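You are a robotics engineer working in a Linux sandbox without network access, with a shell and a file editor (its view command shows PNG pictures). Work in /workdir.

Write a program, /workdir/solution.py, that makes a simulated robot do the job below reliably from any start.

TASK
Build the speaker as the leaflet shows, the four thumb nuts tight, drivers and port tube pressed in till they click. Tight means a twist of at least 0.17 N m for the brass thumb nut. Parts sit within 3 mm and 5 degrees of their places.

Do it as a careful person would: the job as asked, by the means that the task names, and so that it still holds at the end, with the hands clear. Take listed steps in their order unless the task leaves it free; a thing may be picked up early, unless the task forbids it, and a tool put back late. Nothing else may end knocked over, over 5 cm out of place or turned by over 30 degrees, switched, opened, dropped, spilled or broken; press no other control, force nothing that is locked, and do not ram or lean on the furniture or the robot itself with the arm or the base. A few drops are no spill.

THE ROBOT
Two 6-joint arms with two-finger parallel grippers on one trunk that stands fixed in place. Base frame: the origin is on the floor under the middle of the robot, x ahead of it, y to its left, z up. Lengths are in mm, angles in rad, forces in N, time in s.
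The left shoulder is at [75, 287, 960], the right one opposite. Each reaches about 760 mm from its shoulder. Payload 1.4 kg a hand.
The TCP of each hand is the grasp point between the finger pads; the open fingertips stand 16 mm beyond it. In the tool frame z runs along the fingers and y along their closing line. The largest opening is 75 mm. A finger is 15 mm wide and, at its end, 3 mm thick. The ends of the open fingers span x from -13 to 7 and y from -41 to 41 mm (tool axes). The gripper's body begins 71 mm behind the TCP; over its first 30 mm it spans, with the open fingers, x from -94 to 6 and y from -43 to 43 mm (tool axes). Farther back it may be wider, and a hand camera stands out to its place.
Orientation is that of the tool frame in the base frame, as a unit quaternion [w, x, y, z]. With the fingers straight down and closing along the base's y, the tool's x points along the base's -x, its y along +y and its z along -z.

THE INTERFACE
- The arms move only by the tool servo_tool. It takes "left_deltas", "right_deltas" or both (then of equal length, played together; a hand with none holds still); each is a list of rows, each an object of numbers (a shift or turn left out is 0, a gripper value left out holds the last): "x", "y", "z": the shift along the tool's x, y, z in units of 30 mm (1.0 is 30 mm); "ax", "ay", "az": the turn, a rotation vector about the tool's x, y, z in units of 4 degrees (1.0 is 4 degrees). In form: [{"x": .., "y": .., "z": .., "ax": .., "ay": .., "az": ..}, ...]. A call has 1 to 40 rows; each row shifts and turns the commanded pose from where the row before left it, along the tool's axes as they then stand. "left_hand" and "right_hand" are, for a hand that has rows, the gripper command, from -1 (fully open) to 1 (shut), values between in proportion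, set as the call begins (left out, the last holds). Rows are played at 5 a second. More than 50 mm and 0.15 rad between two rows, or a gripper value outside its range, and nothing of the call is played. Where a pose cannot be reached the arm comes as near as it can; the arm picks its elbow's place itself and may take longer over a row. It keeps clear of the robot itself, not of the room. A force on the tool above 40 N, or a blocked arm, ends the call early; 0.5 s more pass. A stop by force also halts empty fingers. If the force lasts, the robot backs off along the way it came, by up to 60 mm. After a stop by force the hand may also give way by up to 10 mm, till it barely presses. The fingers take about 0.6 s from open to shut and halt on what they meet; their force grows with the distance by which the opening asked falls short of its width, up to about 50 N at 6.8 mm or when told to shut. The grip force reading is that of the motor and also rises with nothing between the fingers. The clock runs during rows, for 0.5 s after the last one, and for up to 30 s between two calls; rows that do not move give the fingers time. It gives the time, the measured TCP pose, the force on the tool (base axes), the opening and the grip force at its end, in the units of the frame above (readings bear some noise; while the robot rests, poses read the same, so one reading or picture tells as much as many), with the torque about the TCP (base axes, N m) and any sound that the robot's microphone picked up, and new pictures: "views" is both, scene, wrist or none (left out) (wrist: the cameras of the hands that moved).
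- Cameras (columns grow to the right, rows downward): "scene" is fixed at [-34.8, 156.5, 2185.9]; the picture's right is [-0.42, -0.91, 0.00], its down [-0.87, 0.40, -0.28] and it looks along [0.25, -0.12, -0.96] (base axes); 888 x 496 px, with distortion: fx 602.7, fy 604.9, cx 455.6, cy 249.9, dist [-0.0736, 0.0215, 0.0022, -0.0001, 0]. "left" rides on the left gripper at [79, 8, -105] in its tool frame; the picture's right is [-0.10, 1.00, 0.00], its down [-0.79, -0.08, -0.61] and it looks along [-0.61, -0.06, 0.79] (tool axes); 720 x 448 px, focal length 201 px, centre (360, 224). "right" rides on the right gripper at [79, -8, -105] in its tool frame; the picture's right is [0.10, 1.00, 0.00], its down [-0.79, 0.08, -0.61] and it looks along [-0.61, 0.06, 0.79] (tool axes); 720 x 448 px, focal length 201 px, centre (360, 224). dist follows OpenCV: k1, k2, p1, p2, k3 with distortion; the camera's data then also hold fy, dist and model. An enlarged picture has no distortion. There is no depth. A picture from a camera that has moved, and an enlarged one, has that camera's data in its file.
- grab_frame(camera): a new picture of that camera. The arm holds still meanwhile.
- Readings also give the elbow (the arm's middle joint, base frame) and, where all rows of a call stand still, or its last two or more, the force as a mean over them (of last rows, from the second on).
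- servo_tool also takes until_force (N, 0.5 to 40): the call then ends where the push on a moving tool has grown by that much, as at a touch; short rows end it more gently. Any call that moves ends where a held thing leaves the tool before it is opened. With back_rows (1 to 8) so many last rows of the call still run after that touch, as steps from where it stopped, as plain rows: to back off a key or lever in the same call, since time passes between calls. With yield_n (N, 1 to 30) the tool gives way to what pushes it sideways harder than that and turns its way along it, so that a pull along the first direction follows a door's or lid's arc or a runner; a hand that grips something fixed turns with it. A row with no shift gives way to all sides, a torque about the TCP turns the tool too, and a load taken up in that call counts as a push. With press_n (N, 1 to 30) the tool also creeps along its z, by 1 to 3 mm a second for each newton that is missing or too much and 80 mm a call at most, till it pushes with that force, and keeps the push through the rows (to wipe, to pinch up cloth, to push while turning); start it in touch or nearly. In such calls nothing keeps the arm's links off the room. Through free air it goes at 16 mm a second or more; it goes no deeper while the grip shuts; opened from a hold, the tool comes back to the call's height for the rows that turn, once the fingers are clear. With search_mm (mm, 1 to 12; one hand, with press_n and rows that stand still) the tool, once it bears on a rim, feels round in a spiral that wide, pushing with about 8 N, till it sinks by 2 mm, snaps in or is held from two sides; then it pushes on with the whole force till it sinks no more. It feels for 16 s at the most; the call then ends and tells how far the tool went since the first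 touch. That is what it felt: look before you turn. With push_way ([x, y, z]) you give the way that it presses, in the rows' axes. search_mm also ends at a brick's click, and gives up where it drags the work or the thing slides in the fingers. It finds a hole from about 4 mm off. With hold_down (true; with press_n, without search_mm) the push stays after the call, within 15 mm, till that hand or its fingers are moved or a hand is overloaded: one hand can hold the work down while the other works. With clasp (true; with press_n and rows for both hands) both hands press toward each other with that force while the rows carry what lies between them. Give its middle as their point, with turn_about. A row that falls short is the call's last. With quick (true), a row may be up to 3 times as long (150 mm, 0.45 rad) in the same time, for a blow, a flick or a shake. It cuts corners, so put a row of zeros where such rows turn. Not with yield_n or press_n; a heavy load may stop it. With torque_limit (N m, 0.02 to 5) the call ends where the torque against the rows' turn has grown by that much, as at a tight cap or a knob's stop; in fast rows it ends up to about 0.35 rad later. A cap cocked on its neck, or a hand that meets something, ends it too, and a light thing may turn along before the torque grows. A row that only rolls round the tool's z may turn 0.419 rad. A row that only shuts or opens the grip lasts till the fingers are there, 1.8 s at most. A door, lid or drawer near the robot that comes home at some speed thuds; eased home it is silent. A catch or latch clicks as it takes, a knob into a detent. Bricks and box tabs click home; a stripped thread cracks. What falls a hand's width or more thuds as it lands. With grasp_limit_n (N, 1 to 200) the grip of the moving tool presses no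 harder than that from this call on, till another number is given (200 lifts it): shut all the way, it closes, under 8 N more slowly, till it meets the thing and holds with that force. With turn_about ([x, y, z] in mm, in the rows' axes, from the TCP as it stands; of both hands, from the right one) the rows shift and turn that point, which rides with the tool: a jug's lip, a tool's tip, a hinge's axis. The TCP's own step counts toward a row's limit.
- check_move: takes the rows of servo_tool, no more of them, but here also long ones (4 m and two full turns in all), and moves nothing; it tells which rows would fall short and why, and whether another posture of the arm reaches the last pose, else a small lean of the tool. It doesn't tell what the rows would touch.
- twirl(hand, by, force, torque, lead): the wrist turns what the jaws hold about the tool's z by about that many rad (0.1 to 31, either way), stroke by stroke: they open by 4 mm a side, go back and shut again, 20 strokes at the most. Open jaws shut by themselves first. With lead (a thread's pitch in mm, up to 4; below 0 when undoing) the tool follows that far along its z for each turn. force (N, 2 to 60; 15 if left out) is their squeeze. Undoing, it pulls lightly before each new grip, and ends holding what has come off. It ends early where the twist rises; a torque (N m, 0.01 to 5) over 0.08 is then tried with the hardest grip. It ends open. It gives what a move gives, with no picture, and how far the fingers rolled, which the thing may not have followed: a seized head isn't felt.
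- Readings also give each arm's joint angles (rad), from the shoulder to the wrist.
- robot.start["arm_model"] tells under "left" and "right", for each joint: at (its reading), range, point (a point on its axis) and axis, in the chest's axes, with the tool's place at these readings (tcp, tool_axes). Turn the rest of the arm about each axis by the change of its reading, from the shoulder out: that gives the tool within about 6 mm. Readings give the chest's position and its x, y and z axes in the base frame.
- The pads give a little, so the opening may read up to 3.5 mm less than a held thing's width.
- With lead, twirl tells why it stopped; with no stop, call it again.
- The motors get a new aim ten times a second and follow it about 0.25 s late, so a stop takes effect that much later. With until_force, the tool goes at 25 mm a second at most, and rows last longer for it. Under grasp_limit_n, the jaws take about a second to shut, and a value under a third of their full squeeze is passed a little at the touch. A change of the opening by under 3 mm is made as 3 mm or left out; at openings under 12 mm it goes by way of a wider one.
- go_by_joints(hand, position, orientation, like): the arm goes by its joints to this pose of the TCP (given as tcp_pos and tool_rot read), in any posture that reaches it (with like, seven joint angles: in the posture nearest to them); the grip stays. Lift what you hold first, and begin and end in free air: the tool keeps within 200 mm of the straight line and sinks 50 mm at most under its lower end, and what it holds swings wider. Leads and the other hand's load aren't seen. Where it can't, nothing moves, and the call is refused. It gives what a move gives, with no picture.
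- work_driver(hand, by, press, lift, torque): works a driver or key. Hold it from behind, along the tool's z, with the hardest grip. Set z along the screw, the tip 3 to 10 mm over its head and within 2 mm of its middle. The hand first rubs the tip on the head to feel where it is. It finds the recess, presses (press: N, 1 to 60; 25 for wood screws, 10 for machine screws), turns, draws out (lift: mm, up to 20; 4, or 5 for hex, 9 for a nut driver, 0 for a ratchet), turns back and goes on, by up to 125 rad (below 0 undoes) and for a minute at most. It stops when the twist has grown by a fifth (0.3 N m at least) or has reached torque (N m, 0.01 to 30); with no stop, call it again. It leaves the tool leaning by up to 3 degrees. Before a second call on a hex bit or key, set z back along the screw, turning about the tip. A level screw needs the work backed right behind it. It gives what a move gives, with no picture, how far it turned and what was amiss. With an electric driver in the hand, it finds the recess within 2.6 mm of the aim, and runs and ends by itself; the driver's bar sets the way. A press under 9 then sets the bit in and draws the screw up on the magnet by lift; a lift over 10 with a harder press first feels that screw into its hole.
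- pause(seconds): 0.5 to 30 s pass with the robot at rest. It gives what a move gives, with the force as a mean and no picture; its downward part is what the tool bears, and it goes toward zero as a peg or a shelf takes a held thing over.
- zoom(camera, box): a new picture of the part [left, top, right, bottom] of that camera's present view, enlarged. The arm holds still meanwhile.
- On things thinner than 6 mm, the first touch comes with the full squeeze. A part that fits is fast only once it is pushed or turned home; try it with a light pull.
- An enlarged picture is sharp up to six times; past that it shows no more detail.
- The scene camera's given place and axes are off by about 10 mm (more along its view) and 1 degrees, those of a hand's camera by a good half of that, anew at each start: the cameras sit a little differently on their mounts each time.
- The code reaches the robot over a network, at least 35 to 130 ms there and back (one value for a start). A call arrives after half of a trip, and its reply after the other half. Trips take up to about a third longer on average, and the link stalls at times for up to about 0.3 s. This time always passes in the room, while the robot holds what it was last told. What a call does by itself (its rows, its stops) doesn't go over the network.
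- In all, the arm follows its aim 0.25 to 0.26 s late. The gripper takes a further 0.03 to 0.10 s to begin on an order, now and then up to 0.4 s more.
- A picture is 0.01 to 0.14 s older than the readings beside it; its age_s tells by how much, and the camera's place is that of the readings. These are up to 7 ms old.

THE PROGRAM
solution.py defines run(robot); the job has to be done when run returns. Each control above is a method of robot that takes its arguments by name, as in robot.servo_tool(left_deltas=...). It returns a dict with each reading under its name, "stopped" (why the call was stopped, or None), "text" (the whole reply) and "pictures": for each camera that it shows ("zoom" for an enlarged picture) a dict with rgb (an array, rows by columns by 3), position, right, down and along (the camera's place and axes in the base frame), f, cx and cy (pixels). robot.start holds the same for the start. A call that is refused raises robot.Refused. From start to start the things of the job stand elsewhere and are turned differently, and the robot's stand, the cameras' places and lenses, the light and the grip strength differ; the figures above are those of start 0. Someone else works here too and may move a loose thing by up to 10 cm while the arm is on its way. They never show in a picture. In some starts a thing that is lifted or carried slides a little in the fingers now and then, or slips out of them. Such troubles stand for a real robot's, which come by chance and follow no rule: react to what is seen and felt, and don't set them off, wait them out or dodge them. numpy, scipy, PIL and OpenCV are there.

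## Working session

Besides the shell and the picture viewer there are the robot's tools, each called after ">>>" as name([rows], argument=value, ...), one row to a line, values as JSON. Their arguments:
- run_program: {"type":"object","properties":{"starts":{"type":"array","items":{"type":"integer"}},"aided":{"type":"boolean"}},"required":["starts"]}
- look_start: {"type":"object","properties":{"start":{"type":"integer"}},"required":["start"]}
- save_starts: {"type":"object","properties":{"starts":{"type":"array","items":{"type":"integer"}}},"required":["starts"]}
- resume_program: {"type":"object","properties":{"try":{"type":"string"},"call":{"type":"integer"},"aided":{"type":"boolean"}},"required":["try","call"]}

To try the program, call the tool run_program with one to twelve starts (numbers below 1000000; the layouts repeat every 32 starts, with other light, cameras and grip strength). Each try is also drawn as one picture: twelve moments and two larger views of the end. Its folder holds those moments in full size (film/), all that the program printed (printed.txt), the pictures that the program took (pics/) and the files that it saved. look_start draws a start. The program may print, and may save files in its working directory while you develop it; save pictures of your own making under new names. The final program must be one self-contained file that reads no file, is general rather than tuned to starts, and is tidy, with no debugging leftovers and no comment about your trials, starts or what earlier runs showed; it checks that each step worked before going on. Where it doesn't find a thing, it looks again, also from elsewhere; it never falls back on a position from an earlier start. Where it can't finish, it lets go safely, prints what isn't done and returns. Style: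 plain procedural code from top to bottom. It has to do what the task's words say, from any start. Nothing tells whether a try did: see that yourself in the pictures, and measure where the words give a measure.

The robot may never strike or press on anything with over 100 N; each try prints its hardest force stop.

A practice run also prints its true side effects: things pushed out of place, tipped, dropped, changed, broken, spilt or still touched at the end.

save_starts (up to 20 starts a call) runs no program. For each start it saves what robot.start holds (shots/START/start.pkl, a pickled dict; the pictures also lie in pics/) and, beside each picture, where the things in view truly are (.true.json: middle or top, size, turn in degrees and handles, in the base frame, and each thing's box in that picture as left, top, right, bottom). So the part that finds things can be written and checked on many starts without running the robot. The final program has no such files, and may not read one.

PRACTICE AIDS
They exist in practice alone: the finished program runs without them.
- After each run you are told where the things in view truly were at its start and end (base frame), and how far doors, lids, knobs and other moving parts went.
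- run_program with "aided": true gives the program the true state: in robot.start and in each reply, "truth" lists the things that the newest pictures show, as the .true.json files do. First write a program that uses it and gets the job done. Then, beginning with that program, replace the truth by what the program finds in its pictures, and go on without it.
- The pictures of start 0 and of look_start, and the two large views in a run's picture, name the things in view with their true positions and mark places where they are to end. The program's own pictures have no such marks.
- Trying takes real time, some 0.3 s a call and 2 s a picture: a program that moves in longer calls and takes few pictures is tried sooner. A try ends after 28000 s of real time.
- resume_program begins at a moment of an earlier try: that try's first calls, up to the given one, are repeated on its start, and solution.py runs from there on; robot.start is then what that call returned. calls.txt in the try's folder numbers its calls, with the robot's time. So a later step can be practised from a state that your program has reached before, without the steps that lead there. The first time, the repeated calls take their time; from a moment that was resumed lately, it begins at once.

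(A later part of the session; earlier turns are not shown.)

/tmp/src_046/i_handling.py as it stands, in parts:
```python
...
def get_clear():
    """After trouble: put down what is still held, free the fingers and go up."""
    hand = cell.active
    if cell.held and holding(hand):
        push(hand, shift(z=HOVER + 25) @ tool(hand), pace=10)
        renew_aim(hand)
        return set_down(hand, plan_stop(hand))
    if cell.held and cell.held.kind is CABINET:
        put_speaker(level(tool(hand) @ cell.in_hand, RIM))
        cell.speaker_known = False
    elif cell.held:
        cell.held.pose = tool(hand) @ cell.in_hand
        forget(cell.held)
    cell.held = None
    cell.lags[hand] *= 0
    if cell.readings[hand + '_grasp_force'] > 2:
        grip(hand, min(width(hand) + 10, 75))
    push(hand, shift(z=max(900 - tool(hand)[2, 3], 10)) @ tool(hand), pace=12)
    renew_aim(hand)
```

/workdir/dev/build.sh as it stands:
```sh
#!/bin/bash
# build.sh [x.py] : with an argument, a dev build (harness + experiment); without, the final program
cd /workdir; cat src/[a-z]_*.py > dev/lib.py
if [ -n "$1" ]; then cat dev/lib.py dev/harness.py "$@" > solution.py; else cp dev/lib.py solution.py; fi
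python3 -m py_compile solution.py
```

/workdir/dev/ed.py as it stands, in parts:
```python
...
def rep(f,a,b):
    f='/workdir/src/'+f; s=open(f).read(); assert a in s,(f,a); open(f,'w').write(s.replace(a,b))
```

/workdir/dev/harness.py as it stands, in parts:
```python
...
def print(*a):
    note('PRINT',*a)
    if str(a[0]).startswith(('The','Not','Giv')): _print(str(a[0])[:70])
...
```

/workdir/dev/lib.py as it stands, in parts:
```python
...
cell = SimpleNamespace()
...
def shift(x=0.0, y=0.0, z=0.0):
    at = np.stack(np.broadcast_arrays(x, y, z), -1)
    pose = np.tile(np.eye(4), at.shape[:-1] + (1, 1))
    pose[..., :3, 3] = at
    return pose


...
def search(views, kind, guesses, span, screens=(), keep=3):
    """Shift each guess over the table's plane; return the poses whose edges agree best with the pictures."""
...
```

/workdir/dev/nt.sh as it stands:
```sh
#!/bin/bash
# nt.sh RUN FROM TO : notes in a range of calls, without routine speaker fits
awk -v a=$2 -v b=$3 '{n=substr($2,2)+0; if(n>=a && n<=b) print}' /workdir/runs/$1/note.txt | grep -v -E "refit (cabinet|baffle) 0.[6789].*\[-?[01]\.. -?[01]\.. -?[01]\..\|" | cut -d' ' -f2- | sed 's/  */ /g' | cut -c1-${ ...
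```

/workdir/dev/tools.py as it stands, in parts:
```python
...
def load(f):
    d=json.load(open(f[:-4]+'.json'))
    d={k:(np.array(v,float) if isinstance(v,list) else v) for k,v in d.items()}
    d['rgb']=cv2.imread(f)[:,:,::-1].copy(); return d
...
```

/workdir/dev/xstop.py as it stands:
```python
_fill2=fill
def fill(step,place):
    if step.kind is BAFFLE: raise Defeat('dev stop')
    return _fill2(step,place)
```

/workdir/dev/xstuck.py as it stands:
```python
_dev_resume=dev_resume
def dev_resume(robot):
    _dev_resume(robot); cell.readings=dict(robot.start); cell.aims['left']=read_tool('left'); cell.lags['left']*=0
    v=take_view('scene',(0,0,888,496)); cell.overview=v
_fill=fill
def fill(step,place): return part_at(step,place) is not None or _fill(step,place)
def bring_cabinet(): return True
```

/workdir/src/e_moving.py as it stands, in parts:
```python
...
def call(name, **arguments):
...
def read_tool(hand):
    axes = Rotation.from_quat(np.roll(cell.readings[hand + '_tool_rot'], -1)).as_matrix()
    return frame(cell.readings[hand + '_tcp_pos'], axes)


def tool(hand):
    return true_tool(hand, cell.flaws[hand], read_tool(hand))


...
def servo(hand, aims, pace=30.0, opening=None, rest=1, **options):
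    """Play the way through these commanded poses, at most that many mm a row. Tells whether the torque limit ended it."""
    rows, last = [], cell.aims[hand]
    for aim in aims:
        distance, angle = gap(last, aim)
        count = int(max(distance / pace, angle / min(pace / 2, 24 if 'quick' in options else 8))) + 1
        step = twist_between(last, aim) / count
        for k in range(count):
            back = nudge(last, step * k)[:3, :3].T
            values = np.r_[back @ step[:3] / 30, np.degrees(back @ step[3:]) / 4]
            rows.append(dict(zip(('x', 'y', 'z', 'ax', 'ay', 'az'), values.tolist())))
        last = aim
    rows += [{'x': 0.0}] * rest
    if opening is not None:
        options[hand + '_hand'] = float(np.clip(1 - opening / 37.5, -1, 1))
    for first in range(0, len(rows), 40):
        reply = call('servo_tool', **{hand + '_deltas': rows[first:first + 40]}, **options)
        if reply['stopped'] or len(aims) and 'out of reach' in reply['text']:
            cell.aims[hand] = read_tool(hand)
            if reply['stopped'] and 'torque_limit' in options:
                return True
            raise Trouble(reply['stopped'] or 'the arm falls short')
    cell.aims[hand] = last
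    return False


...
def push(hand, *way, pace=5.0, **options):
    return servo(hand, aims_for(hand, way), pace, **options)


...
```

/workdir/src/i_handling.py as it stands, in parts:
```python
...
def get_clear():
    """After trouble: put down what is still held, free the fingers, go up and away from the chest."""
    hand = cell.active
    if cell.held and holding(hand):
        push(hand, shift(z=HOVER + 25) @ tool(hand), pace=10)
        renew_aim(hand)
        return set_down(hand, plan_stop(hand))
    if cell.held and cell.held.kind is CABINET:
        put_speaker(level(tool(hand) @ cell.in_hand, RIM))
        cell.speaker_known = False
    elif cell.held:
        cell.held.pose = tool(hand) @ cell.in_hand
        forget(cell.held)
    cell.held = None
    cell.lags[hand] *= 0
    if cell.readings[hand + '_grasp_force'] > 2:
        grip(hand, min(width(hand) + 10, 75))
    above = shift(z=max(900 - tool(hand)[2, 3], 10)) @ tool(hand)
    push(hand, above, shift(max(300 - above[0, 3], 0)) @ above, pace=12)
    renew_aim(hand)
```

>>> resume_program(try="runs/047_start234", call=324, aided=true)

```text
start 234: the program ran to its end; ended at 734 s after 29 calls; force stops 0; side effects: none; picture: runs/051_start234/film.png
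truly, at the start (base frame, mm): speaker cabinet middle [385.0, -100.0, 794.0], turned 13.0 degrees; crossover middle [347.0, 180.0, 768.0], turned 49.0 degrees; window brace middle [353.0, 275.0, 782.0], turned -89.0 degrees; damping pad middle [261.0, 209.0, 768.0], turned 84.0 degrees; damping pad middle [264.0, 86.0, 768.0], turned 91.0 degrees; speaker baffle middle [473.0, 192.0, 768.0], turned -89.0 degrees; woofer middle [508.0, -352.0, 768.0], turned 10.0 degrees; woofer middle [410.0, -504.0, 768.0], turned 152.0 degrees; tweeter middle [290.0, -317.0, 761.0], turned -132.0 degrees; port tube middle [287.0, -395.0, 765.0], turned -150.0 degrees; brass thumb nut middle [547.0, -233.0, 747.0], turned -151.0 degrees; brass thumb nut middle [338.0, -233.0, 747.0], turned 132.0 degrees; brass thumb nut middle [287.0, -535.0, 755.0], turned -17.0 degrees; brass thumb nut middle [407.0, -412.0, 755.0], turned 166.0 degrees; cabinet parts board middle [385.0, 190.0, 753.0], turned -89.0 degrees; purple plug middle [502.0, 414.0, 747.0], turned -90.0 degrees
truly, at the end (base frame, mm): speaker cabinet middle [399.0, -101.0, 794.0], turned -76.0 degrees; crossover middle [391.0, -65.0, 769.0], turned -76.0 degrees; window brace middle [382.0, 274.0, 774.0], turned -90.0 degrees; damping pad middle [413.0, -157.0, 775.0], turned -76.0 degrees; damping pad middle [380.0, -18.0, 775.0], turned 104.0 degrees; speaker baffle middle [473.0, 192.0, 768.0], turned -89.0 degrees; woofer middle [508.0, -352.0, 768.0], turned 10.0 degrees; woofer middle [410.0, -504.0, 768.0], turned 152.0 degrees; tweeter middle [290.0, -317.0, 761.0], turned -132.0 degrees; port tube middle [287.0, -395.0, 765.0], turned -150.0 degrees; brass thumb nut middle [547.0, -233.0, 747.0],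 turned -151.0 degrees; brass thumb nut middle [338.0, -233.0, 747.0], turned 132.0 degrees; brass thumb nut middle [287.0, -535.0, 755.0], turned -17.0 degrees; brass thumb nut middle [407.0, -412.0, 755.0], turned 166.0 degrees; cabinet parts board middle [385.0, 190.0, 753.0], turned -89.0 degrees; purple plug middle [502.0, 414.0, 747.0], turned -90.0 degrees
Giving up: it did not work in 24 attempts
Not done: window brace, baffle, thumb nut, thumb nut, thumb nut, thumb
JUDGE ['window brace [-374.    74.2  -14.5] y76 t82', 'baffle [-274.4  142.7  -62.5] y-13 t0', 'thumb nut [ 31.9  71.7 -97. ] y0 t0', 'thumb nut [229.3 -51.1 -97. ] y0 t0', 'thumb nut [-18.7 -51.1 -97. ] y0 t0', 'thumb nut [ 229.3 -131.1  -97. ] y0 t0', 'woofer [343.9  45.  -57. ] y0 t0', 'woofer [229.9  45.  -57. ] y0 t0', 'tweeter [ 200.2 -157.9  -71. ] y0 t0', 'port tube [ 157.8 -179.7  -53.5] y0 t84']
t 733 real 460 from 07:01
```

```bash
cd /workdir/dev; ./nt.sh 051_start234 0 400 200 | head -12; python3 - <<'EOF'
import pickle,re,numpy as np
L=pickle.load(open('/workdir/runs/051_start234/log.pkl','rb'))
for i in range(315,323):
    e=L[i]
    if e['name']!='servo_tool': print(i,e['name']); continue
    m=re.search(r'(left|right) hand out of reach.*',e['r']['text']); print(i,len(e['kw']['left_deltas']),e['state']['time_s'],e['state']['left_tcp_pos'],m and m.group(0), {k:round(v,2) for k,v in e['kw']['left_deltas'][0].items()})
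EOF
```

```text
#316 CHECKPOINT fill window brace real 448 cpu 2
#317 PRINT the arm falls short; trying again
#317 GET CLEAR F [ 1.2 -0.3 -0.5] T [ 0.03 0.02 -0.04] w 40.0 g 0.1 
#318 PRINT the arm falls short; trying again
#318 GET CLEAR F [ 1.4 0.7 -0.3] T [-0.01 -0.01 -0.01] w 40.0 g 0.1 
#319 PRINT the arm falls short; trying again
#319 GET CLEAR F [ 0.9 0.2 -0.3] T [ 0.04 -0.02 -0.01] w 40.0 g 0.0 
#320 PRINT the arm falls short; trying again
#320 GET CLEAR F [ 0.8 -0.1 -0.4] T [ 0.01 0. -0.02] w 40.0 g 0.1 
#321 PRINT the arm falls short; trying again
#321 GET CLEAR F [ 0. -0.4 0.5] T [ 0.01 0.03 -0.02] w 40.0 g 0.1 
#322 PRINT the arm falls short; trying again
315 start
316 zoom
317 23 713.4 [276.8, 286.4, 891.1] left hand out of reach, approached as far as the arm can: row 1 (row 1: the arm would meet the robot's body; short by 38.0 mm and 0.0 rad) {'x': -0.7, 'y': 0.06, 'z': -1.08, 'ax': -0.0, 'ay': 0.0, 'az': 0.0}
318 5 714.2 [276.8, 286.4, 891.1] left hand out of reach, approached as far as the arm can: row 1 (row 1: the arm would meet the robot's body; short by 10.0 mm and 0.0 rad) {'x': -0.18, 'y': 0.02, 'z': -0.29, 'ax': 0.0, 'ay': 0.0, 'az': 0.0}
319 5 715.0 [276.8, 286.4, 891.1] left hand out of reach, approached as far as the arm can: row 1 (row 1: the arm would meet the robot's body; short by 10.0 mm and 0.0 rad) {'x': -0.18, 'y': 0.02, 'z': -0.29, 'ax': 0.0, 'ay': 0.0, 'az': 0.0}
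320 5 715.8 [276.8, 286.4, 891.1] left hand out of reach, approached as far as the arm can: row 1 (row 1: the arm would meet the robot's body; short by 10.0 mm and 0.0 rad) {'x': -0.18, 'y': 0.02, 'z': -0.29, 'ax': 0.0, 'ay': 0.0, 'az': 0.0}
321 5 716.6 [276.8, 286.4, 891.1] left hand out of reach, approached as far as the arm can: row 1 (row 1: the arm would meet the robot's body; short by 10.0 mm and 0.0 rad) {'x': -0.18, 'y': 0.02, 'z': -0.29, 'ax': 0.0, 'ay': 0.0, 'az': 0.0}
322 5 717.4 [276.8, 286.4, 891.0] left hand out of reach, approached as far as the arm can: row 1 (row 1: the arm would meet the robot's body; short by 11.0 mm and 0.0 rad) {'x': -0.18, 'y': 0.02, 'z': -0.29, 'ax': 0.0, 'ay': 0.0, 'az': 0.0}
```

```bash
cd /workdir/dev; cat > t3.py <<'EOF'
from ed import rep,sub
rep('i_handling.py',"""    above = shift(z=max(900 - tool(hand)[2, 3], 10)) @ tool(hand)
    push(hand, above, shift(max(300 - above[0, 3], 0)) @ above, pace=12)
""","""    push(hand, shift(z=max(900 - tool(hand)[2, 3], 10)) @ tool(hand), pace=12)
""")
rep('i_handling.py',"free the fingers, go up and away from the chest.","free the fingers and go up.")
rep('e_moving.py',"""        if reply['stopped'] or len(aims) and 'out of reach' in reply['text']:
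            cell.aims[hand] = read_tool(hand)
""","""        if reply['stopped'] or len(aims) and 'out of reach' in reply['text']:
            if "robot's body" in reply['text']:
                away_from_chest = dict(zip('xyz', read_tool(hand)[0, :3].tolist()))
                call('servo_tool', **{hand + '_deltas': [away_from_chest]})
            cell.aims[hand] = read_tool(hand)
""")
EOF
python3 t3.py; cd ..; dev/res.sh 047_start234 315 dev/xstuck.py dev/xstop.py
```

```text
runs/047_start234
```

>>> resume_program(try="runs/047_start234", call=324, aided=true)

```text
start 234: the program ran to its end; ended at 1079 s after 124 calls; force stops 0; side effects: none; picture: runs/052_start234/film.png
truly, at the start (base frame, mm): speaker cabinet middle [385.0, -100.0, 794.0], turned 13.0 degrees; crossover middle [347.0, 180.0, 768.0], turned 49.0 degrees; window brace middle [353.0, 275.0, 782.0], turned -89.0 degrees; damping pad middle [261.0, 209.0, 768.0], turned 84.0 degrees; damping pad middle [264.0, 86.0, 768.0], turned 91.0 degrees; speaker baffle middle [473.0, 192.0, 768.0], turned -89.0 degrees; woofer middle [508.0, -352.0, 768.0], turned 10.0 degrees; woofer middle [410.0, -504.0, 768.0], turned 152.0 degrees; tweeter middle [290.0, -317.0, 761.0], turned -132.0 degrees; port tube middle [287.0, -395.0, 765.0], turned -150.0 degrees; brass thumb nut middle [547.0, -233.0, 747.0], turned -151.0 degrees; brass thumb nut middle [338.0, -233.0, 747.0], turned 132.0 degrees; brass thumb nut middle [287.0, -535.0, 755.0], turned -17.0 degrees; brass thumb nut middle [407.0, -412.0, 755.0], turned 166.0 degrees; cabinet parts board middle [385.0, 190.0, 753.0], turned -89.0 degrees; purple plug middle [502.0, 414.0, 747.0], turned -90.0 degrees
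truly, at the end (base frame, mm): speaker cabinet middle [399.0, -101.0, 794.0], turned -76.0 degrees; crossover middle [391.0, -65.0, 769.0], turned -76.0 degrees; window brace middle [401.0, -106.0, 789.0], turned 14.0 degrees; damping pad middle [413.0, -157.0, 775.0], turned -76.0 degrees; damping pad middle [380.0, -18.0, 775.0], turned 104.0 degrees; speaker baffle middle [473.0, 192.0, 768.0], turned -89.0 degrees; woofer middle [508.0, -352.0, 768.0], turned 10.0 degrees; woofer middle [410.0, -504.0, 768.0], turned 152.0 degrees; tweeter middle [290.0, -317.0, 761.0], turned -132.0 degrees; port tube middle [287.0, -395.0, 765.0], turned -150.0 degrees; brass thumb nut middle [547.0, -233.0, 747.0], turned -151.0 degrees; brass thumb nut middle [338.0, -233.0, 747.0], turned 132.0 degrees; brass thumb nut middle [287.0, -535.0, 755.0], turned -17.0 degrees; brass thumb nut middle [407.0, -412.0, 755.0], turned 166.0 degrees; driver parts board middle [395.0, -412.0, 746.0], turned -90.0 degrees; blue plug middle [502.0, 444.0, 747.0], turned -90.0 degrees
Giving up: dev stop
Not done: baffle, thumb nut, thumb nut, thumb nut, thumb nut, woofer, 
JUDGE ['baffle [-274.4  142.7  -62.5] y-13 t0', 'thumb nut [ 31.9  71.7 -97. ] y0 t0', 'thumb nut [229.3 -51.1 -97. ] y0 t0', 'thumb nut [-18.7 -51.1 -97. ] y0 t0', 'thumb nut [ 229.3 -131.1  -97. ] y0 t0', 'woofer [343.9  45.  -57. ] y0 t0', 'woofer [229.9  45.  -57. ] y0 t0', 'tweeter [ 200.2 -157.9  -71. ] y0 t0', 'port tube [ 157.8 -179.7  -53.5] y0 t84']
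t 1078 real 371 from 07:09
```

```bash
cd /workdir; dev/nt.sh 052_start234 0 500 180 | grep -v -E " off \[|refit" | head -50; cp -r src /tmp/src_052; dev/build.sh dev/x0.py
```

```text
#316 CHECKPOINT fill window brace real 1 cpu 1
#318 PRINT the arm falls short; trying again
#318 GET CLEAR F [-1.6 0.3 -1.4] T [0. 0.05 0.01] w 40.0 g 0.1 
#320 LOOK AGAIN
#321 CHECKPOINT fill window brace real 4 cpu 1
#323 CHANGED window brace ['(342.0 312.0 782.0 y0.0 t0.0)', '(242.0 304.0 782.0 y0.0 t0.0)', '(202.0 424.0 774.0 y0.0 t0.0)'] TRUE ['382 274 774 y-90 t82'] cab ['399 -101 794 y-76 
#323 INSPECT window brace (342.0 312.0 782.0 y0.0 t0.0)
#329 inspected False (342.0 312.0 782.0 y0.0 t0.0) up 1.00 TRUE ['382 274 774 y-90 t82']
#329 INSPECT window brace (242.0 304.0 782.0 y0.0 t0.0)
#335 inspected False (242.0 304.0 782.0 y0.0 t0.0) up 1.00 TRUE ['382 274 774 y-90 t82']
#335 INSPECT window brace (336.6 287.7 782.0 y0.0 t0.0)
#341 inspected False (336.6 287.7 782.0 y-88.7 t0.0) up 1.00 TRUE ['382 274 774 y-90 t82']
#341 LOOK ROUND left 30
#353 INSPECT window brace (378.0 281.2 773.7 y0.0 t0.0)
#359 inspected True (378.4 280.5 772.2 y91.1 t81.3) up 0.15 TRUE ['382 274 774 y-90 t82']
#361 TAKE window brace (378.4 280.5 772.2 y91.1 t81.3) left span 24 (380.0 250.5 785.0 y-178.9 t8.7) merit 0.08 stop (267.3 -53.3 744.5 y-150.0 t90.0)
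#367 taken F [ 1.9 -0.4 -2. ] T [-0.01 -0.08 0.01] w 23.5 g 54.7 
#367 SET DOWN (267.3 -53.3 744.5 y-150.0 t90.0)
#371 let go F [-0.8 0.7 1.2] T [-0.01 -0.08 -0.03] w 23.5 g 55.7 
#375 CHECKPOINT fill window brace real 229 cpu 118
#377 INSPECT window brace (268.6 -52.4 745.1 y0.0 t0.0)
#383 inspected True (268.0 -52.6 743.8 y-154.3 t90.0) up -0.00 TRUE ['266 -58 744 y-155 t90']
#383 TAKE window brace (268.0 -52.6 743.8 y-154.3 t90.0) right span 24 (248.7 -81.0 756.3 y-65.3 t45.0) merit 0.17 stop (222.3 -503.3 774.0 y-80.0 t0.0)
#391 taken F [-1. -0.2 -0.1] T [ 0.02 0.04 -0.03] w 21.8 g 55.0 
#391 SET DOWN (222.3 -503.3 774.0 y-80.0 t0.0)
#396 let go F [0.7 0.7 2.2] T [0.07 0.09 0.01] w 21.6 g 54.8 
#400 CHECKPOINT fill window brace real 293 cpu 130
#402 INSPECT window brace (221.9 -503.7 776.0 y0.0 t0.0)
#408 inspected True (220.3 -508.4 774.1 y-81.8 t0.4) up 1.00 TRUE ['207 -514 774 y-83 t0']
#408 TAKE window brace (220.3 -508.4 774.1 y-81.8 t0.4) right span 9 (220.5 -510.1 809.0 y98.2 t7.4) merit 0.98 final (403.0 -95.5 789.0 y14.9 t0.0)
#414 taken F [-1.2 0.6 -0.9] T [-0.01 0. -0.01] w 8.4 g 54.9 
#419 PECK
#422 let go F [ 0.1 -0.1 3.6] T [ 0.05 -0.11 0. ] w 8.4 g 54.9 
#435 PRINT Giving up: dev stop
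#435 GET CLEAR F [ 1.1 -0.1 1.4] T [-0.06 0.01 -0.01] w 59.4 g 0.1 
#438 PRINT Not done: baffle, thumb nut, thumb nut, thumb nut, thumb nut, woofer, woofer, tweeter, port tube
#439 JUDGE ['baffle [-274.4 142.7 -62.5] y-13 t0', 'thumb nut [ 31.9 71.7 -97. ] y0 t0', 'thumb nut [229.3 -51.1 -97. ] y0 t0', 'thumb nut [-18.7 -51.1 -97. ] y0 t0', 'thumb nut [ 
```

>>> run_program(starts=[242,244,246,250,251,252,254,255,256,266,259,264], aided=true)

```text
start 242: the program ran to its end; ended at 2601 s after 1080 calls; force stops 0; side effects: none; picture: runs/053_start242/film.png
truly, at the start (base frame, mm): speaker cabinet middle [389.0, 115.0, 794.0], turned 9.0 degrees; crossover middle [365.0, 265.0, 765.0], turned -31.0 degrees; window brace middle [364.0, 472.0, 782.0], turned -89.0 degrees; damping pad middle [278.0, 418.0, 768.0], turned -91.0 degrees; damping pad middle [288.0, 325.0, 768.0], turned 1.0 degrees; speaker baffle middle [484.0, 389.0, 768.0], turned -89.0 degrees; woofer middle [410.0, -145.0, 768.0], turned -120.0 degrees; woofer middle [364.0, -375.0, 768.0], turned -87.0 degrees; tweeter middle [531.0, -103.0, 753.0], turned -14.0 degrees; port tube middle [528.0, -369.0, 764.0], turned 10.0 degrees; brass thumb nut middle [343.0, -191.0, 755.0], turned -110.0 degrees; brass thumb nut middle [262.0, -102.0, 747.0], turned -53.0 degrees; brass thumb nut middle [329.0, -308.0, 755.0], turned 105.0 degrees; brass thumb nut middle [289.0, -379.0, 755.0], turned -22.0 degrees; driver parts board middle [395.0, -262.0, 746.0], turned -90.0 degrees; cabinet parts board middle [396.0, 387.0, 753.0], turned -89.0 degrees
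truly, at the end (base frame, mm): speaker cabinet middle [317.0, 80.0, 794.0], turned -90.0 degrees; crossover middle [316.0, 117.0, 769.0], turned -90.0 degrees; window brace middle [317.0, 74.0, 789.0], turned -180.0 degrees; damping pad middle [319.0, 21.0, 775.0], turned -89.0 degrees; damping pad middle [316.0, 165.0, 775.0], turned -90.0 degrees; speaker baffle middle [317.0, 71.0, 831.0], turned -90.0 degrees; woofer middle [316.0, 154.0, 826.0], turned -78.0 degrees; woofer middle [317.0, 40.0, 826.0], turned -87.0 degrees; tweeter middle [317.0, 97.0, 833.0], turned 17.0 degrees; port tube middle [318.0, -21.0, 819.0], turned -162.0 degrees; brass thumb nut middle [276.0, 196.0, 844.0], turned -120.0 degrees; brass thumb nut middle [358.0, -52.0, 844.0], turned -1.0 degrees; brass thumb nut middle [278.0, -52.0, 844.0], turned 74.0 degrees; brass thumb nut middle [356.0, 196.0, 844.0], turned -85.0 degrees; cabinet parts board middle [396.0, 387.0, 753.0], turned -89.0 degrees; driver parts board middle [395.0, -262.0, 746.0], turned -90.0 degrees
The speaker is built.
JUDGE ['damping pad [ 1.   2.  -0.1] y1 t0']
t 2600 real 2598 from 07:18

start 244: the program ran to its end; ended at 956 s after 280 calls; force stops 0; side effects: none; picture: runs/053_start244/film.png
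truly, at the start (base frame, mm): speaker cabinet middle [378.0, -33.0, 794.0], turned -14.0 degrees; crossover middle [333.0, 260.0, 767.0], turned 76.0 degrees; window brace middle [346.0, 417.0, 782.0], turned -92.0 degrees; damping pad middle [276.0, 350.0, 768.0], turned -168.0 degrees; damping pad middle [261.0, 276.0, 768.0], turned -2.0 degrees; speaker baffle middle [461.0, 328.0, 768.0], turned -92.0 degrees; woofer middle [513.0, -231.0, 768.0], turned -23.0 degrees; woofer middle [351.0, -374.0, 768.0], turned 14.0 degrees; tweeter middle [423.0, -230.0, 761.0], turned 179.0 degrees; port tube middle [475.0, -331.0, 765.0], turned 73.0 degrees; brass thumb nut middle [274.0, -269.0, 755.0], turned -104.0 degrees; brass thumb nut middle [319.0, -208.0, 755.0], turned 5.0 degrees; brass thumb nut middle [317.0, -455.0, 755.0], turned -74.0 degrees; cabinet parts board middle [373.0, 331.0, 753.0], turned -92.0 degrees; driver parts board middle [382.0, -333.0, 746.0], turned -89.0 degrees; purple plug middle [502.0, 514.0, 747.0], turned -90.0 degrees
truly, at the end (base frame, mm): speaker cabinet middle [327.0, 39.0, 794.0], turned -90.0 degrees; crossover middle [327.0, 75.0, 769.0], turned -90.0 degrees; window brace middle [346.0, 417.0, 782.0], turned -92.0 degrees; damping pad middle [314.0, 96.0, 800.0], turned 90.0 degrees; damping pad middle [328.0, 126.0, 775.0], turned 90.0 degrees; speaker baffle middle [461.0, 328.0, 768.0], turned -92.0 degrees; woofer middle [513.0, -231.0, 768.0], turned -23.0 degrees; woofer middle [351.0, -374.0, 768.0], turned 14.0 degrees; tweeter middle [423.0, -230.0, 761.0], turned 179.0 degrees; port tube middle [475.0, -331.0, 765.0], turned 73.0 degrees; brass thumb nut middle [274.0, -269.0, 755.0], turned -104.0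 degrees; brass thumb nut middle [319.0, -208.0, 755.0], turned 5.0 degrees; brass thumb nut middle [317.0, -455.0, 755.0], turned -74.0 degrees; brass thumb nut middle [489.0, -400.0, 755.0], turned -65.0 degrees; cabinet parts board middle [373.0, 331.0, 753.0], turned -92.0 degrees; driver parts board middle [382.0, -333.0, 746.0], turned -89.0 degrees
Giving up: a damping pad was not found
Not done: damping pad, window brace, baffle, thumb nut, thumb nut, thu
JUDGE ['damping pad [-115.   -13.    24.9] y0 t46', 'window brace [-384.    19.    -6.5] y88 t0', 'baffle [-297.   134.   -62.5] y-2 t0', 'thumb nut [115. -48. -89.] y0 t0', 'thumb nut [363.  32. -89.] y0 t0', 'thumb nut [115.  32. -89.] y0 t0', 'thumb nut [363. -48. -89.] y0 t0', 'woofer [344. 186. -57.] y0 t0', 'woofer [230. 186. -57.] y0 t0', 'tweeter [286.   96.1 -71. ] y0 t0', 'port tube [269.6 148.1 -53.5] y0 t84']
t 955 real 1060 from 07:18

start 246: the program ran to its end; ended at 1835 s after 764 calls; force stops 1, the hardest at 45 N; side effects: none; picture: runs/053_start246/film.png
truly, at the start (base frame, mm): speaker cabinet middle [425.0, 101.0, 794.0], turned -5.0 degrees; crossover middle [381.0, 337.0, 767.0], turned -177.0 degrees; window brace middle [419.0, 487.0, 782.0], turned -97.0 degrees; damping pad middle [342.0, 514.0, 768.0], turned -31.0 degrees; damping pad middle [330.0, 403.0, 768.0], turned 84.0 degrees; speaker baffle middle [526.0, 389.0, 768.0], turned -97.0 degrees; woofer middle [560.0, -152.0, 768.0], turned 60.0 degrees; woofer middle [442.0, -275.0, 768.0], turned -89.0 degrees; tweeter middle [335.0, -17.0, 753.0], turned -10.0 degrees; port tube middle [550.0, -244.0, 765.0], turned 164.0 degrees; brass thumb nut middle [417.0, -121.0, 755.0],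 turned -156.0 degrees; brass thumb nut middle [454.0, -179.0, 755.0], turned -55.0 degrees; brass thumb nut middle [536.0, -334.0, 755.0], turned -174.0 degrees; brass thumb nut middle [304.0, -283.0, 755.0], turned 21.0 degrees; cabinet parts board middle [439.0, 399.0, 753.0], turned -97.0 degrees; driver parts board middle [441.0, -215.0, 746.0], turned -89.0 degrees
truly, at the end (base frame, mm): speaker cabinet middle [419.0, 85.0, 794.0], turned -91.0 degrees; crossover middle [419.0, 122.0, 769.0], turned -91.0 degrees; window brace middle [420.0, 79.0, 789.0], turned 180.0 degrees; damping pad middle [419.0, 26.0, 775.0], turned -91.0 degrees; damping pad middle [421.0, 172.0, 775.0], turned -91.0 degrees; speaker baffle middle [419.0, 76.0, 831.0], turned -91.0 degrees; woofer middle [420.0, 159.0, 826.0], turned 85.0 degrees; woofer middle [419.0, 45.0, 826.0], turned -1.0 degrees; tweeter middle [420.0, 102.0, 833.0], turned 48.0 degrees; port tube middle [418.0, -16.0, 819.0], turned -103.0 degrees; brass thumb nut middle [457.0, -48.0, 844.0], turned -1.0 degrees; brass thumb nut middle [380.0, 201.0, 844.0], turned -70.0 degrees; brass thumb nut middle [460.0, 200.0, 844.0], turned -175.0 degrees; brass thumb nut middle [377.0, -47.0, 844.0], turned 86.0 degrees; cabinet parts board middle [439.0, 399.0, 753.0], turned -97.0 degrees
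The speaker is built.
JUDGE []
t 1835 real 1981 from 07:17

start 250: the program ran to its end; ended at 1434 s after 622 calls; force stops 0; side effects: none; picture: runs/053_start250/film.png
truly, at the start (base frame, mm): speaker cabinet middle [454.0, -67.0, 794.0], turned 163.0 degrees; crossover middle [423.0, 126.0, 764.0], turned 111.0 degrees; window brace middle [414.0, 312.0, 782.0], turned -89.0 degrees; damping pad middle [334.0, 286.0, 768.0], turned 1.0 degrees; damping pad middle [328.0, 138.0, 768.0], turned -151.0 degrees; speaker baffle middle [533.0, 228.0, 768.0], turned -89.0 degrees; woofer middle [577.0, -339.0, 768.0], turned -49.0 degrees; woofer middle [329.0, -436.0, 768.0], turned -12.0 degrees; tweeter middle [554.0, -226.0, 753.0], turned 144.0 degrees; port tube middle [307.0, -518.0, 767.0], turned 149.0 degrees; brass thumb nut middle [392.0, -250.0, 747.0], turned -61.0 degrees; brass thumb nut middle [310.0, -372.0, 755.0], turned 67.0 degrees; brass thumb nut middle [275.0, -291.0, 750.0], turned -24.0 degrees; brass thumb nut middle [428.0, -437.0, 755.0], turned -22.0 degrees; cabinet parts board middle [445.0, 227.0, 753.0], turned -89.0 degrees; purple plug middle [552.0, 414.0, 747.0], turned -90.0 degrees
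truly, at the end (base frame, mm): speaker cabinet middle [323.0, -61.0, 794.0], turned -92.0 degrees; crossover middle [324.0, -24.0, 769.0], turned -92.0 degrees; window brace middle [322.0, -68.0, 789.0], turned 178.0 degrees; damping pad middle [320.0, -120.0, 775.0], turned 87.0 degrees; damping pad middle [325.0, 25.0, 775.0], turned -91.0 degrees; speaker baffle middle [323.0, -70.0, 831.0], turned -92.0 degrees; woofer middle [325.0, 13.0, 826.0], turned 12.0 degrees; woofer middle [322.0, -101.0, 826.0], turned 86.0 degrees; tweeter middle [324.0, -44.0, 833.0], turned -171.0 degrees; port tube middle [320.0, -162.0, 819.0], turned -75.0 degrees; brass thumb nut middle [359.0, -194.0, 844.0], turned -4.0 degrees; brass thumb nut middle [279.0, -192.0, 844.0], turned -68.0 degrees; brass thumb nut middle [286.0, 56.0, 844.0], turned -174.0 degrees; brass thumb nut middle [366.0, 53.0, 844.0], turned 85.0 degrees; driver parts board middle [445.0, -412.0, 746.0], turned -90.0 degrees; cabinet parts board middle [445.0, 227.0, 753.0], turned -89.0 degrees
The speaker is built.
JUDGE []
t 1434 real 1720 from 07:17

start 251: the program ran to its end; ended at 1426 s after 640 calls; force stops 0; side effects: none; picture: runs/053_start251/film.png
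truly, at the start (base frame, mm): speaker cabinet middle [419.0, -47.0, 794.0], turned -169.0 degrees; crossover middle [409.0, 115.0, 765.0], turned -144.0 degrees; window brace middle [426.0, 321.0, 782.0], turned -91.0 degrees; damping pad middle [327.0, 314.0, 768.0], turned -167.0 degrees; damping pad middle [342.0, 178.0, 768.0], turned -1.0 degrees; speaker baffle middle [541.0, 233.0, 768.0], turned -91.0 degrees; woofer middle [562.0, -304.0, 768.0], turned 118.0 degrees; woofer middle [308.0, -463.0, 768.0], turned -43.0 degrees; tweeter middle [382.0, -298.0, 761.0], turned 9.0 degrees; port tube middle [564.0, -513.0, 765.0], turned -106.0 degrees; brass thumb nut middle [468.0, -300.0, 755.0], turned 9.0 degrees; brass thumb nut middle [373.0, -373.0, 755.0], turned -169.0 degrees; brass thumb nut middle [615.0, -441.0, 747.0], turned 90.0 degrees; brass thumb nut middle [368.0, -538.0, 755.0], turned -145.0 degrees; cabinet parts board middle [453.0, 235.0, 753.0], turned -91.0 degrees; driver parts board middle [441.0, -411.0, 746.0], turned -88.0 degrees
truly, at the end (base frame, mm): speaker cabinet middle [325.0, -49.0, 794.0], turned -90.0 degrees; crossover middle [325.0, -12.0, 769.0], turned -90.0 degrees; window brace middle [325.0, -55.0, 789.0], turned 180.0 degrees; damping pad middle [325.0, -108.0, 775.0], turned -90.0 degrees; damping pad middle [325.0, 37.0, 775.0], turned 90.0 degrees; speaker baffle middle [325.0, -58.0, 831.0], turned -90.0 degrees; woofer middle [326.0, 25.0, 826.0], turned 156.0 degrees; woofer middle [325.0, -89.0, 826.0], turned 35.0 degrees; tweeter middle [325.0, -32.0, 833.0], turned 94.0 degrees; port tube middle [325.0, -150.0, 819.0], turned 48.0 degrees; brass thumb nut middle [364.0, -181.0, 844.0], turned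 72.0 degrees; brass thumb nut middle [285.0, 67.0, 844.0], turned -125.0 degrees; brass thumb nut middle [365.0, 67.0, 844.0], turned 66.0 degrees; driver parts board middle [441.0, -411.0, 746.0], turned -88.0 degrees; cabinet parts board middle [453.0, 235.0, 753.0], turned -91.0 degrees
The speaker is built.
JUDGE []
t 1426 real 1645 from 07:18

start 252: the program ran to its end; ended at 1565 s after 693 calls; force stops 0; side effects: none; picture: runs/053_start252/film.png
truly, at the start (base frame, mm): speaker cabinet middle [432.0, 127.0, 794.0], turned -2.0 degrees; crossover middle [390.0, 287.0, 762.0], turned 129.0 degrees; window brace middle [414.0, 462.0, 782.0], turned -93.0 degrees; damping pad middle [335.0, 374.0, 768.0], turned -109.0 degrees; damping pad middle [318.0, 305.0, 768.0], turned -177.0 degrees; speaker baffle middle [527.0, 371.0, 768.0], turned -93.0 degrees; woofer middle [558.0, -182.0, 768.0], turned 165.0 degrees; woofer middle [342.0, -373.0, 768.0], turned 174.0 degrees; tweeter middle [480.0, -176.0, 761.0], turned 49.0 degrees; port tube middle [512.0, -281.0, 765.0], turned -106.0 degrees; brass thumb nut middle [310.0, -186.0, 755.0], turned -61.0 degrees; brass thumb nut middle [340.0, -227.0, 755.0], turned -90.0 degrees; brass thumb nut middle [275.0, -275.0, 750.0], turned -146.0 degrees; brass thumb nut middle [425.0, -242.0, 755.0], turned -1.0 degrees; driver parts board middle [445.0, -262.0, 746.0], turned -90.0 degrees; cabinet parts board middle [439.0, 376.0, 753.0], turned -93.0 degrees
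truly, at the end (base frame, mm): speaker cabinet middle [338.0, 95.0, 794.0], turned -92.0 degrees; crossover middle [340.0, 132.0, 769.0], turned -92.0 degrees; window brace middle [339.0, 89.0, 789.0], turned 178.0 degrees; damping pad middle [337.0, 38.0, 775.0], turned -92.0 degrees; damping pad middle [341.0, 181.0, 775.0], turned -92.0 degrees; speaker baffle middle [338.0, 87.0, 831.0], turned -92.0 degrees; woofer middle [341.0, 170.0, 826.0], turned -18.0 degrees; woofer middle [337.0, 56.0, 826.0], turned 176.0 degrees; tweeter middle [339.0, 113.0, 833.0], turned 69.0 degrees; port tube middle [335.0, -5.0, 819.0], turned -79.0 degrees; brass thumb nut middle [374.0, -38.0, 844.0], turned -78.0 degrees; brass thumb nut middle [303.0, 212.0, 844.0], turned -131.0 degrees; brass thumb nut middle [383.0, 210.0, 844.0], turned 111.0 degrees; brass thumb nut middle [294.0, -36.0, 844.0], turned -48.0 degrees; cabinet parts board middle [439.0, 376.0, 753.0], turned -93.0 degrees; driver parts board middle [445.0, -261.0, 746.0], turned -90.0 degrees
The speaker is built.
JUDGE []
t 1565 real 1754 from 07:18

start 254: the program ran to its end; ended at 1574 s after 728 calls; force stops 0; side effects: none; picture: runs/053_start254/film.png
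truly, at the start (base frame, mm): speaker cabinet middle [439.0, 9.0, 794.0], turned -99.0 degrees; crossover middle [365.0, 297.0, 770.0], turned -90.0 degrees; window brace middle [365.0, 417.0, 782.0], turned -90.0 degrees; damping pad middle [293.0, 373.0, 768.0], turned 160.0 degrees; damping pad middle [298.0, 214.0, 768.0], turned 92.0 degrees; speaker baffle middle [483.0, 332.0, 768.0], turned -90.0 degrees; woofer middle [301.0, -131.0, 760.0], turned 159.0 degrees; woofer middle [419.0, -428.0, 768.0], turned 90.0 degrees; tweeter middle [291.0, -214.0, 761.0], turned -89.0 degrees; port tube middle [419.0, -311.0, 765.0], turned -129.0 degrees; brass thumb nut middle [509.0, -261.0, 755.0], turned 167.0 degrees; brass thumb nut middle [436.0, -198.0, 755.0], turned -177.0 degrees; brass thumb nut middle [490.0, -306.0, 755.0], turned 39.0 degrees; brass thumb nut middle [340.0, -337.0, 755.0], turned -138.0 degrees; driver parts board middle [395.0, -312.0, 746.0], turned -90.0 degrees; cabinet parts board middle [395.0, 332.0, 753.0], turned -90.0 degrees
truly, at the end (base frame, mm): speaker cabinet middle [348.0, 30.0, 794.0], turned -73.0 degrees; crossover middle [337.0, 66.0, 769.0], turned -74.0 degrees; window brace middle [349.0, 24.0, 789.0], turned -164.0 degrees; damping pad middle [363.0, -25.0, 775.0], turned 107.0 degrees; damping pad middle [323.0, 113.0, 775.0], turned -74.0 degrees; speaker baffle middle [350.0, 22.0, 831.0], turned -73.0 degrees; woofer middle [326.0, 102.0, 826.0], turned 164.0 degrees; woofer middle [358.0, -8.0, 826.0], turned 118.0 degrees; tweeter middle [342.0, 47.0, 833.0], turned -108.0 degrees; port tube middle [376.0, -66.0, 819.0], turned -60.0 degrees; brass thumb nut middle [276.0, 130.0, 844.0], turned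 172.0 degrees; brass thumb nut middle [424.0, -85.0, 844.0], turned -121.0 degrees; brass thumb nut middle [353.0, 153.0, 844.0], turned 135.0 degrees; brass thumb nut middle [347.0, -108.0, 844.0], turned 149.0 degrees; cabinet parts board middle [394.0, 332.0, 753.0], turned -90.0 degrees; driver parts board middle [395.0, -312.0, 746.0], turned -90.0 degrees
The speaker is built.
JUDGE []
t 1573 real 1864 from 07:17

start 255: the program ran to its end; ended at 1920 s after 820 calls; force stops 0; side effects: none; picture: runs/053_start255/film.png
truly, at the start (base frame, mm): speaker cabinet middle [420.0, 68.0, 794.0], turned -42.0 degrees; crossover middle [411.0, 263.0, 764.0], turned 130.0 degrees; window brace middle [410.0, 456.0, 782.0], turned -89.0 degrees; damping pad middle [337.0, 388.0, 768.0], turned 97.0 degrees; damping pad middle [319.0, 307.0, 768.0], turned 100.0 degrees; speaker baffle middle [530.0, 374.0, 768.0], turned -89.0 degrees; woofer middle [515.0, -198.0, 768.0], turned -88.0 degrees; woofer middle [447.0, -376.0, 768.0], turned -51.0 degrees; tweeter middle [386.0, -173.0, 761.0], turned 167.0 degrees; port tube middle [527.0, -356.0, 765.0], turned 145.0 degrees; brass thumb nut middle [627.0, -227.0, 747.0], turned -114.0 degrees; brass thumb nut middle [576.0, -114.0, 747.0], turned -110.0 degrees; brass thumb nut middle [408.0, -277.0, 755.0], turned 57.0 degrees; brass thumb nut middle [525.0, -253.0, 755.0], turned 172.0 degrees; driver parts board middle [428.0, -281.0, 746.0], turned -88.0 degrees; cabinet parts board middle [442.0, 372.0, 753.0], turned -89.0 degrees
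truly, at the end (base frame, mm): speaker cabinet middle [337.0, 79.0, 794.0], turned -90.0 degrees; crossover middle [338.0, 116.0, 769.0], turned -90.0 degrees; window brace middle [338.0, 73.0, 789.0], turned 179.0 degrees; damping pad middle [337.0, 21.0, 775.0], turned 90.0 degrees; damping pad middle [338.0, 165.0, 775.0], turned 90.0 degrees; speaker baffle middle [337.0, 71.0, 831.0], turned -90.0 degrees; woofer middle [337.0, 154.0, 826.0], turned -36.0 degrees; woofer middle [337.0, 40.0, 826.0], turned 4.0 degrees; tweeter middle [337.0, 97.0, 833.0], turned -81.0 degrees; port tube middle [337.0, -21.0, 819.0], turned 75.0 degrees; brass thumb nut middle [378.0, 195.0, 844.0], turned -138.0 degrees; brass thumb nut middle [377.0, -53.0, 844.0], turned -176.0 degrees; brass thumb nut middle [298.0, 195.0, 844.0], turned -67.0 degrees; brass thumb nut middle [297.0, -53.0, 844.0], turned -107.0 degrees; cabinet parts board middle [442.0, 372.0, 753.0], turned -89.0 degrees; driver parts board middle [428.0, -281.0, 746.0], turned -88.0 degrees
The speaker is built.
JUDGE []
t 1919 real 1975 from 07:18

start 256: the program ran to its end; ended at 1656 s after 726 calls; force stops 0; side effects: none; picture: runs/053_start256/film.png
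truly, at the start (base frame, mm): speaker cabinet middle [454.0, 77.0, 794.0], turned -23.0 degrees; crossover middle [404.0, 330.0, 770.0], turned -93.0 degrees; window brace middle [410.0, 450.0, 782.0], turned -93.0 degrees; damping pad middle [304.0, 425.0, 768.0], turned -1.0 degrees; damping pad middle [333.0, 296.0, 768.0], turned -48.0 degrees; speaker baffle middle [524.0, 359.0, 768.0], turned -93.0 degrees; woofer middle [582.0, -135.0, 768.0], turned 2.0 degrees; woofer middle [354.0, -269.0, 768.0], turned -169.0 degrees; tweeter middle [392.0, -106.0, 761.0], turned -171.0 degrees; port tube middle [560.0, -326.0, 765.0], turned 170.0 degrees; brass thumb nut middle [493.0, -86.0, 755.0], turned 40.0 degrees; brass thumb nut middle [510.0, -184.0, 755.0], turned 102.0 degrees; brass thumb nut middle [384.0, -332.0, 755.0], turned -133.0 degrees; brass thumb nut middle [445.0, -208.0, 755.0], turned -19.0 degrees; driver parts board middle [445.0, -212.0, 746.0], turned -90.0 degrees; cabinet parts board middle [436.0, 363.0, 753.0], turned -93.0 degrees
truly, at the end (base frame, mm): speaker cabinet middle [304.0, 84.0, 794.0], turned -91.0 degrees; crossover middle [304.0, 120.0, 769.0], turned -91.0 degrees; window brace middle [303.0, 78.0, 789.0], turned 179.0 degrees; damping pad middle [302.0, 27.0, 775.0], turned -92.0 degrees; damping pad middle [304.0, 171.0, 775.0], turned -90.0 degrees; speaker baffle middle [304.0, 75.0, 831.0], turned -91.0 degrees; woofer middle [305.0, 158.0, 826.0], turned 57.0 degrees; woofer middle [303.0, 44.0, 826.0], turned -61.0 degrees; tweeter middle [304.0, 101.0, 833.0], turned -111.0 degrees; port tube middle [302.0, -17.0, 819.0], turned 52.0 degrees; brass thumb nut middle [342.0, -49.0, 844.0], turned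 -85.0 degrees; brass thumb nut middle [262.0, -48.0, 844.0], turned 3.0 degrees; brass thumb nut middle [346.0, 199.0, 844.0], turned -171.0 degrees; brass thumb nut middle [266.0, 200.0, 844.0], turned -1.0 degrees; cabinet parts board middle [436.0, 363.0, 753.0], turned -93.0 degrees
The speaker is built.
JUDGE []
t 1655 real 1814 from 07:18

start 266: the program ran to its end; ended at 2081 s after 911 calls; force stops 0; side effects: none; picture: runs/053_start266/film.png
truly, at the start (base frame, mm): speaker cabinet middle [385.0, -101.0, 794.0], turned 13.0 degrees; crossover middle [347.0, 180.0, 768.0], turned 49.0 degrees; window brace middle [353.0, 275.0, 782.0], turned -89.0 degrees; damping pad middle [262.0, 209.0, 768.0], turned 84.0 degrees; damping pad middle [264.0, 86.0, 768.0], turned 91.0 degrees; speaker baffle middle [473.0, 192.0, 768.0], turned -89.0 degrees; woofer middle [508.0, -352.0, 768.0], turned 10.0 degrees; woofer middle [410.0, -504.0, 768.0], turned 152.0 degrees; tweeter middle [290.0, -317.0, 761.0], turned -132.0 degrees; port tube middle [287.0, -395.0, 765.0], turned -150.0 degrees; brass thumb nut middle [547.0, -233.0, 747.0], turned -151.0 degrees; brass thumb nut middle [338.0, -233.0, 747.0], turned 132.0 degrees; brass thumb nut middle [287.0, -535.0, 755.0], turned -17.0 degrees; brass thumb nut middle [407.0, -412.0, 755.0], turned 166.0 degrees; driver parts board middle [395.0, -412.0, 746.0], turned -90.0 degrees; cabinet parts board middle [385.0, 190.0, 753.0], turned -89.0 degrees
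truly, at the end (base frame, mm): speaker cabinet middle [398.0, -99.0, 794.0], turned -75.0 degrees; crossover middle [389.0, -63.0, 769.0], turned -75.0 degrees; window brace middle [400.0, -105.0, 789.0], turned 15.0 degrees; damping pad middle [414.0, -155.0, 775.0], turned -74.0 degrees; damping pad middle [377.0, -16.0, 775.0], turned 105.0 degrees; speaker baffle middle [400.0, -107.0, 831.0], turned -75.0 degrees; woofer middle [379.0, -26.0, 826.0], turned 125.0 degrees; woofer middle [408.0, -136.0, 826.0], turned -159.0 degrees; tweeter middle [393.0, -81.0, 833.0], turned 67.0 degrees; port tube middle [424.0, -195.0, 819.0], turned -60.0 degrees; brass thumb nut middle [470.0, -217.0, 844.0], turned 155.0 degrees; brass thumb nut middle [393.0, -237.0, 844.0], turned 88.0 degrees; brass thumb nut middle [329.0, 3.0, 844.0], turned 123.0 degrees; driver parts board middle [395.0, -412.0, 746.0], turned -90.0 degrees; green plug middle [502.0, 474.0, 747.0], turned -90.0 degrees; cabinet parts board middle [385.0, 190.0, 753.0], turned -89.0 degrees
The speaker is built.
JUDGE []
t 2080 real 2219 from 07:17

start 259: the program ran to its end; ended at 1420 s after 651 calls; force stops 0; side effects: none; picture: runs/053_start259/film.png
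truly, at the start (base frame, mm): speaker cabinet middle [411.0, 36.0, 794.0], turned 30.0 degrees; crossover middle [431.0, 254.0, 762.0], turned 18.0 degrees; window brace middle [415.0, 429.0, 782.0], turned -90.0 degrees; damping pad middle [336.0, 420.0, 768.0], turned 112.0 degrees; damping pad middle [349.0, 327.0, 768.0], turned -27.0 degrees; speaker baffle middle [533.0, 344.0, 768.0], turned -90.0 degrees; woofer middle [312.0, -216.0, 768.0], turned 1.0 degrees; woofer middle [316.0, -394.0, 768.0], turned 1.0 degrees; tweeter middle [543.0, -280.0, 761.0], turned -161.0 degrees; port tube middle [461.0, -339.0, 765.0], turned -43.0 degrees; brass thumb nut middle [473.0, -199.0, 755.0], turned 163.0 degrees; brass thumb nut middle [424.0, -145.0, 747.0], turned -53.0 degrees; brass thumb nut middle [360.0, -322.0, 755.0], turned 179.0 degrees; brass thumb nut middle [610.0, -331.0, 750.0], turned -149.0 degrees; cabinet parts board middle [445.0, 344.0, 753.0], turned -90.0 degrees; driver parts board middle [440.0, -324.0, 746.0], turned -92.0 degrees
truly, at the end (base frame, mm): speaker cabinet middle [343.0, 59.0, 794.0], turned -90.0 degrees; crossover middle [343.0, 96.0, 769.0], turned -90.0 degrees; window brace middle [343.0, 53.0, 789.0], turned 180.0 degrees; damping pad middle [341.0, 1.0, 775.0], turned 90.0 degrees; damping pad middle [342.0, 145.0, 775.0], turned -90.0 degrees; speaker baffle middle [344.0, 50.0, 831.0], turned -90.0 degrees; woofer middle [344.0, 133.0, 826.0], turned -32.0 degrees; woofer middle [343.0, 19.0, 826.0], turned -17.0 degrees; tweeter middle [344.0, 76.0, 833.0], turned -86.0 degrees; port tube middle [343.0, -42.0, 819.0], turned -74.0 degrees; brass thumb nut middle [304.0, 175.0, 844.0], turned 87.0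 degrees; brass thumb nut middle [383.0, -73.0, 844.0], turned -50.0 degrees; brass thumb nut middle [303.0, -73.0, 844.0], turned 72.0 degrees; brass thumb nut middle [384.0, 175.0, 844.0], turned 42.0 degrees; cabinet parts board middle [445.0, 344.0, 753.0], turned -90.0 degrees; driver parts board middle [440.0, -324.0, 746.0], turned -92.0 degrees
The speaker is built.
JUDGE []
t 1419 real 1686 from 07:18

start 264: the program ran to its end; ended at 1863 s after 832 calls; force stops 0; side effects: none; picture: runs/053_start264/film.png
truly, at the start (base frame, mm): speaker cabinet middle [493.0, 88.0, 794.0], turned -173.0 degrees; crossover middle [431.0, 221.0, 761.0], turned 14.0 degrees; window brace middle [448.0, 471.0, 782.0], turned -86.0 degrees; damping pad middle [368.0, 488.0, 768.0], turned -114.0 degrees; damping pad middle [362.0, 349.0, 768.0], turned 96.0 degrees; speaker baffle middle [572.0, 395.0, 768.0], turned -86.0 degrees; woofer middle [585.0, -146.0, 768.0], turned 38.0 degrees; woofer middle [510.0, -253.0, 768.0], turned 30.0 degrees; tweeter middle [390.0, -69.0, 753.0], turned -114.0 degrees; port tube middle [484.0, -355.0, 765.0], turned -119.0 degrees; brass thumb nut middle [527.0, -71.0, 747.0], turned 173.0 degrees; brass thumb nut middle [481.0, -170.0, 755.0], turned 56.0 degrees; brass thumb nut middle [652.0, -296.0, 755.0], turned 51.0 degrees; brass thumb nut middle [591.0, -251.0, 755.0], turned 175.0 degrees; cabinet parts board middle [484.0, 389.0, 753.0], turned -86.0 degrees; driver parts board middle [506.0, -262.0, 746.0], turned -90.0 degrees
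truly, at the end (base frame, mm): speaker cabinet middle [466.0, 101.0, 794.0], turned -121.0 degrees; crossover middle [485.0, 133.0, 769.0], turned -120.0 degrees; window brace middle [464.0, 95.0, 789.0], turned 149.0 degrees; damping pad middle [437.0, 51.0, 775.0], turned 59.0 degrees; damping pad middle [508.0, 175.0, 775.0], turned 59.0 degrees; speaker baffle middle [462.0, 94.0, 831.0], turned -120.0 degrees; woofer middle [504.0, 165.0, 826.0], turned 95.0 degrees; woofer middle [446.0, 67.0, 826.0], turned -147.0 degrees; tweeter middle [475.0, 116.0, 833.0], turned 113.0 degrees; port tube middle [416.0, 14.0, 819.0], turned -12.0 degrees; brass thumb nut middle [434.0, -33.0, 844.0], turned 135.0 degrees; brass thumb nut middle [491.0, 221.0, 844.0], turned 127.0 degrees; brass thumb nut middle [560.0, 180.0, 844.0], turned 76.0 degrees; brass thumb nut middle [365.0, 7.0, 844.0], turned 34.0 degrees; cabinet parts board middle [484.0, 389.0, 753.0], turned -86.0 degrees
The speaker is built.
JUDGE ['damping pad [ 0.9 -2.1 -0.1] y0 t0']
t 1863 real 1928 from 07:18
```

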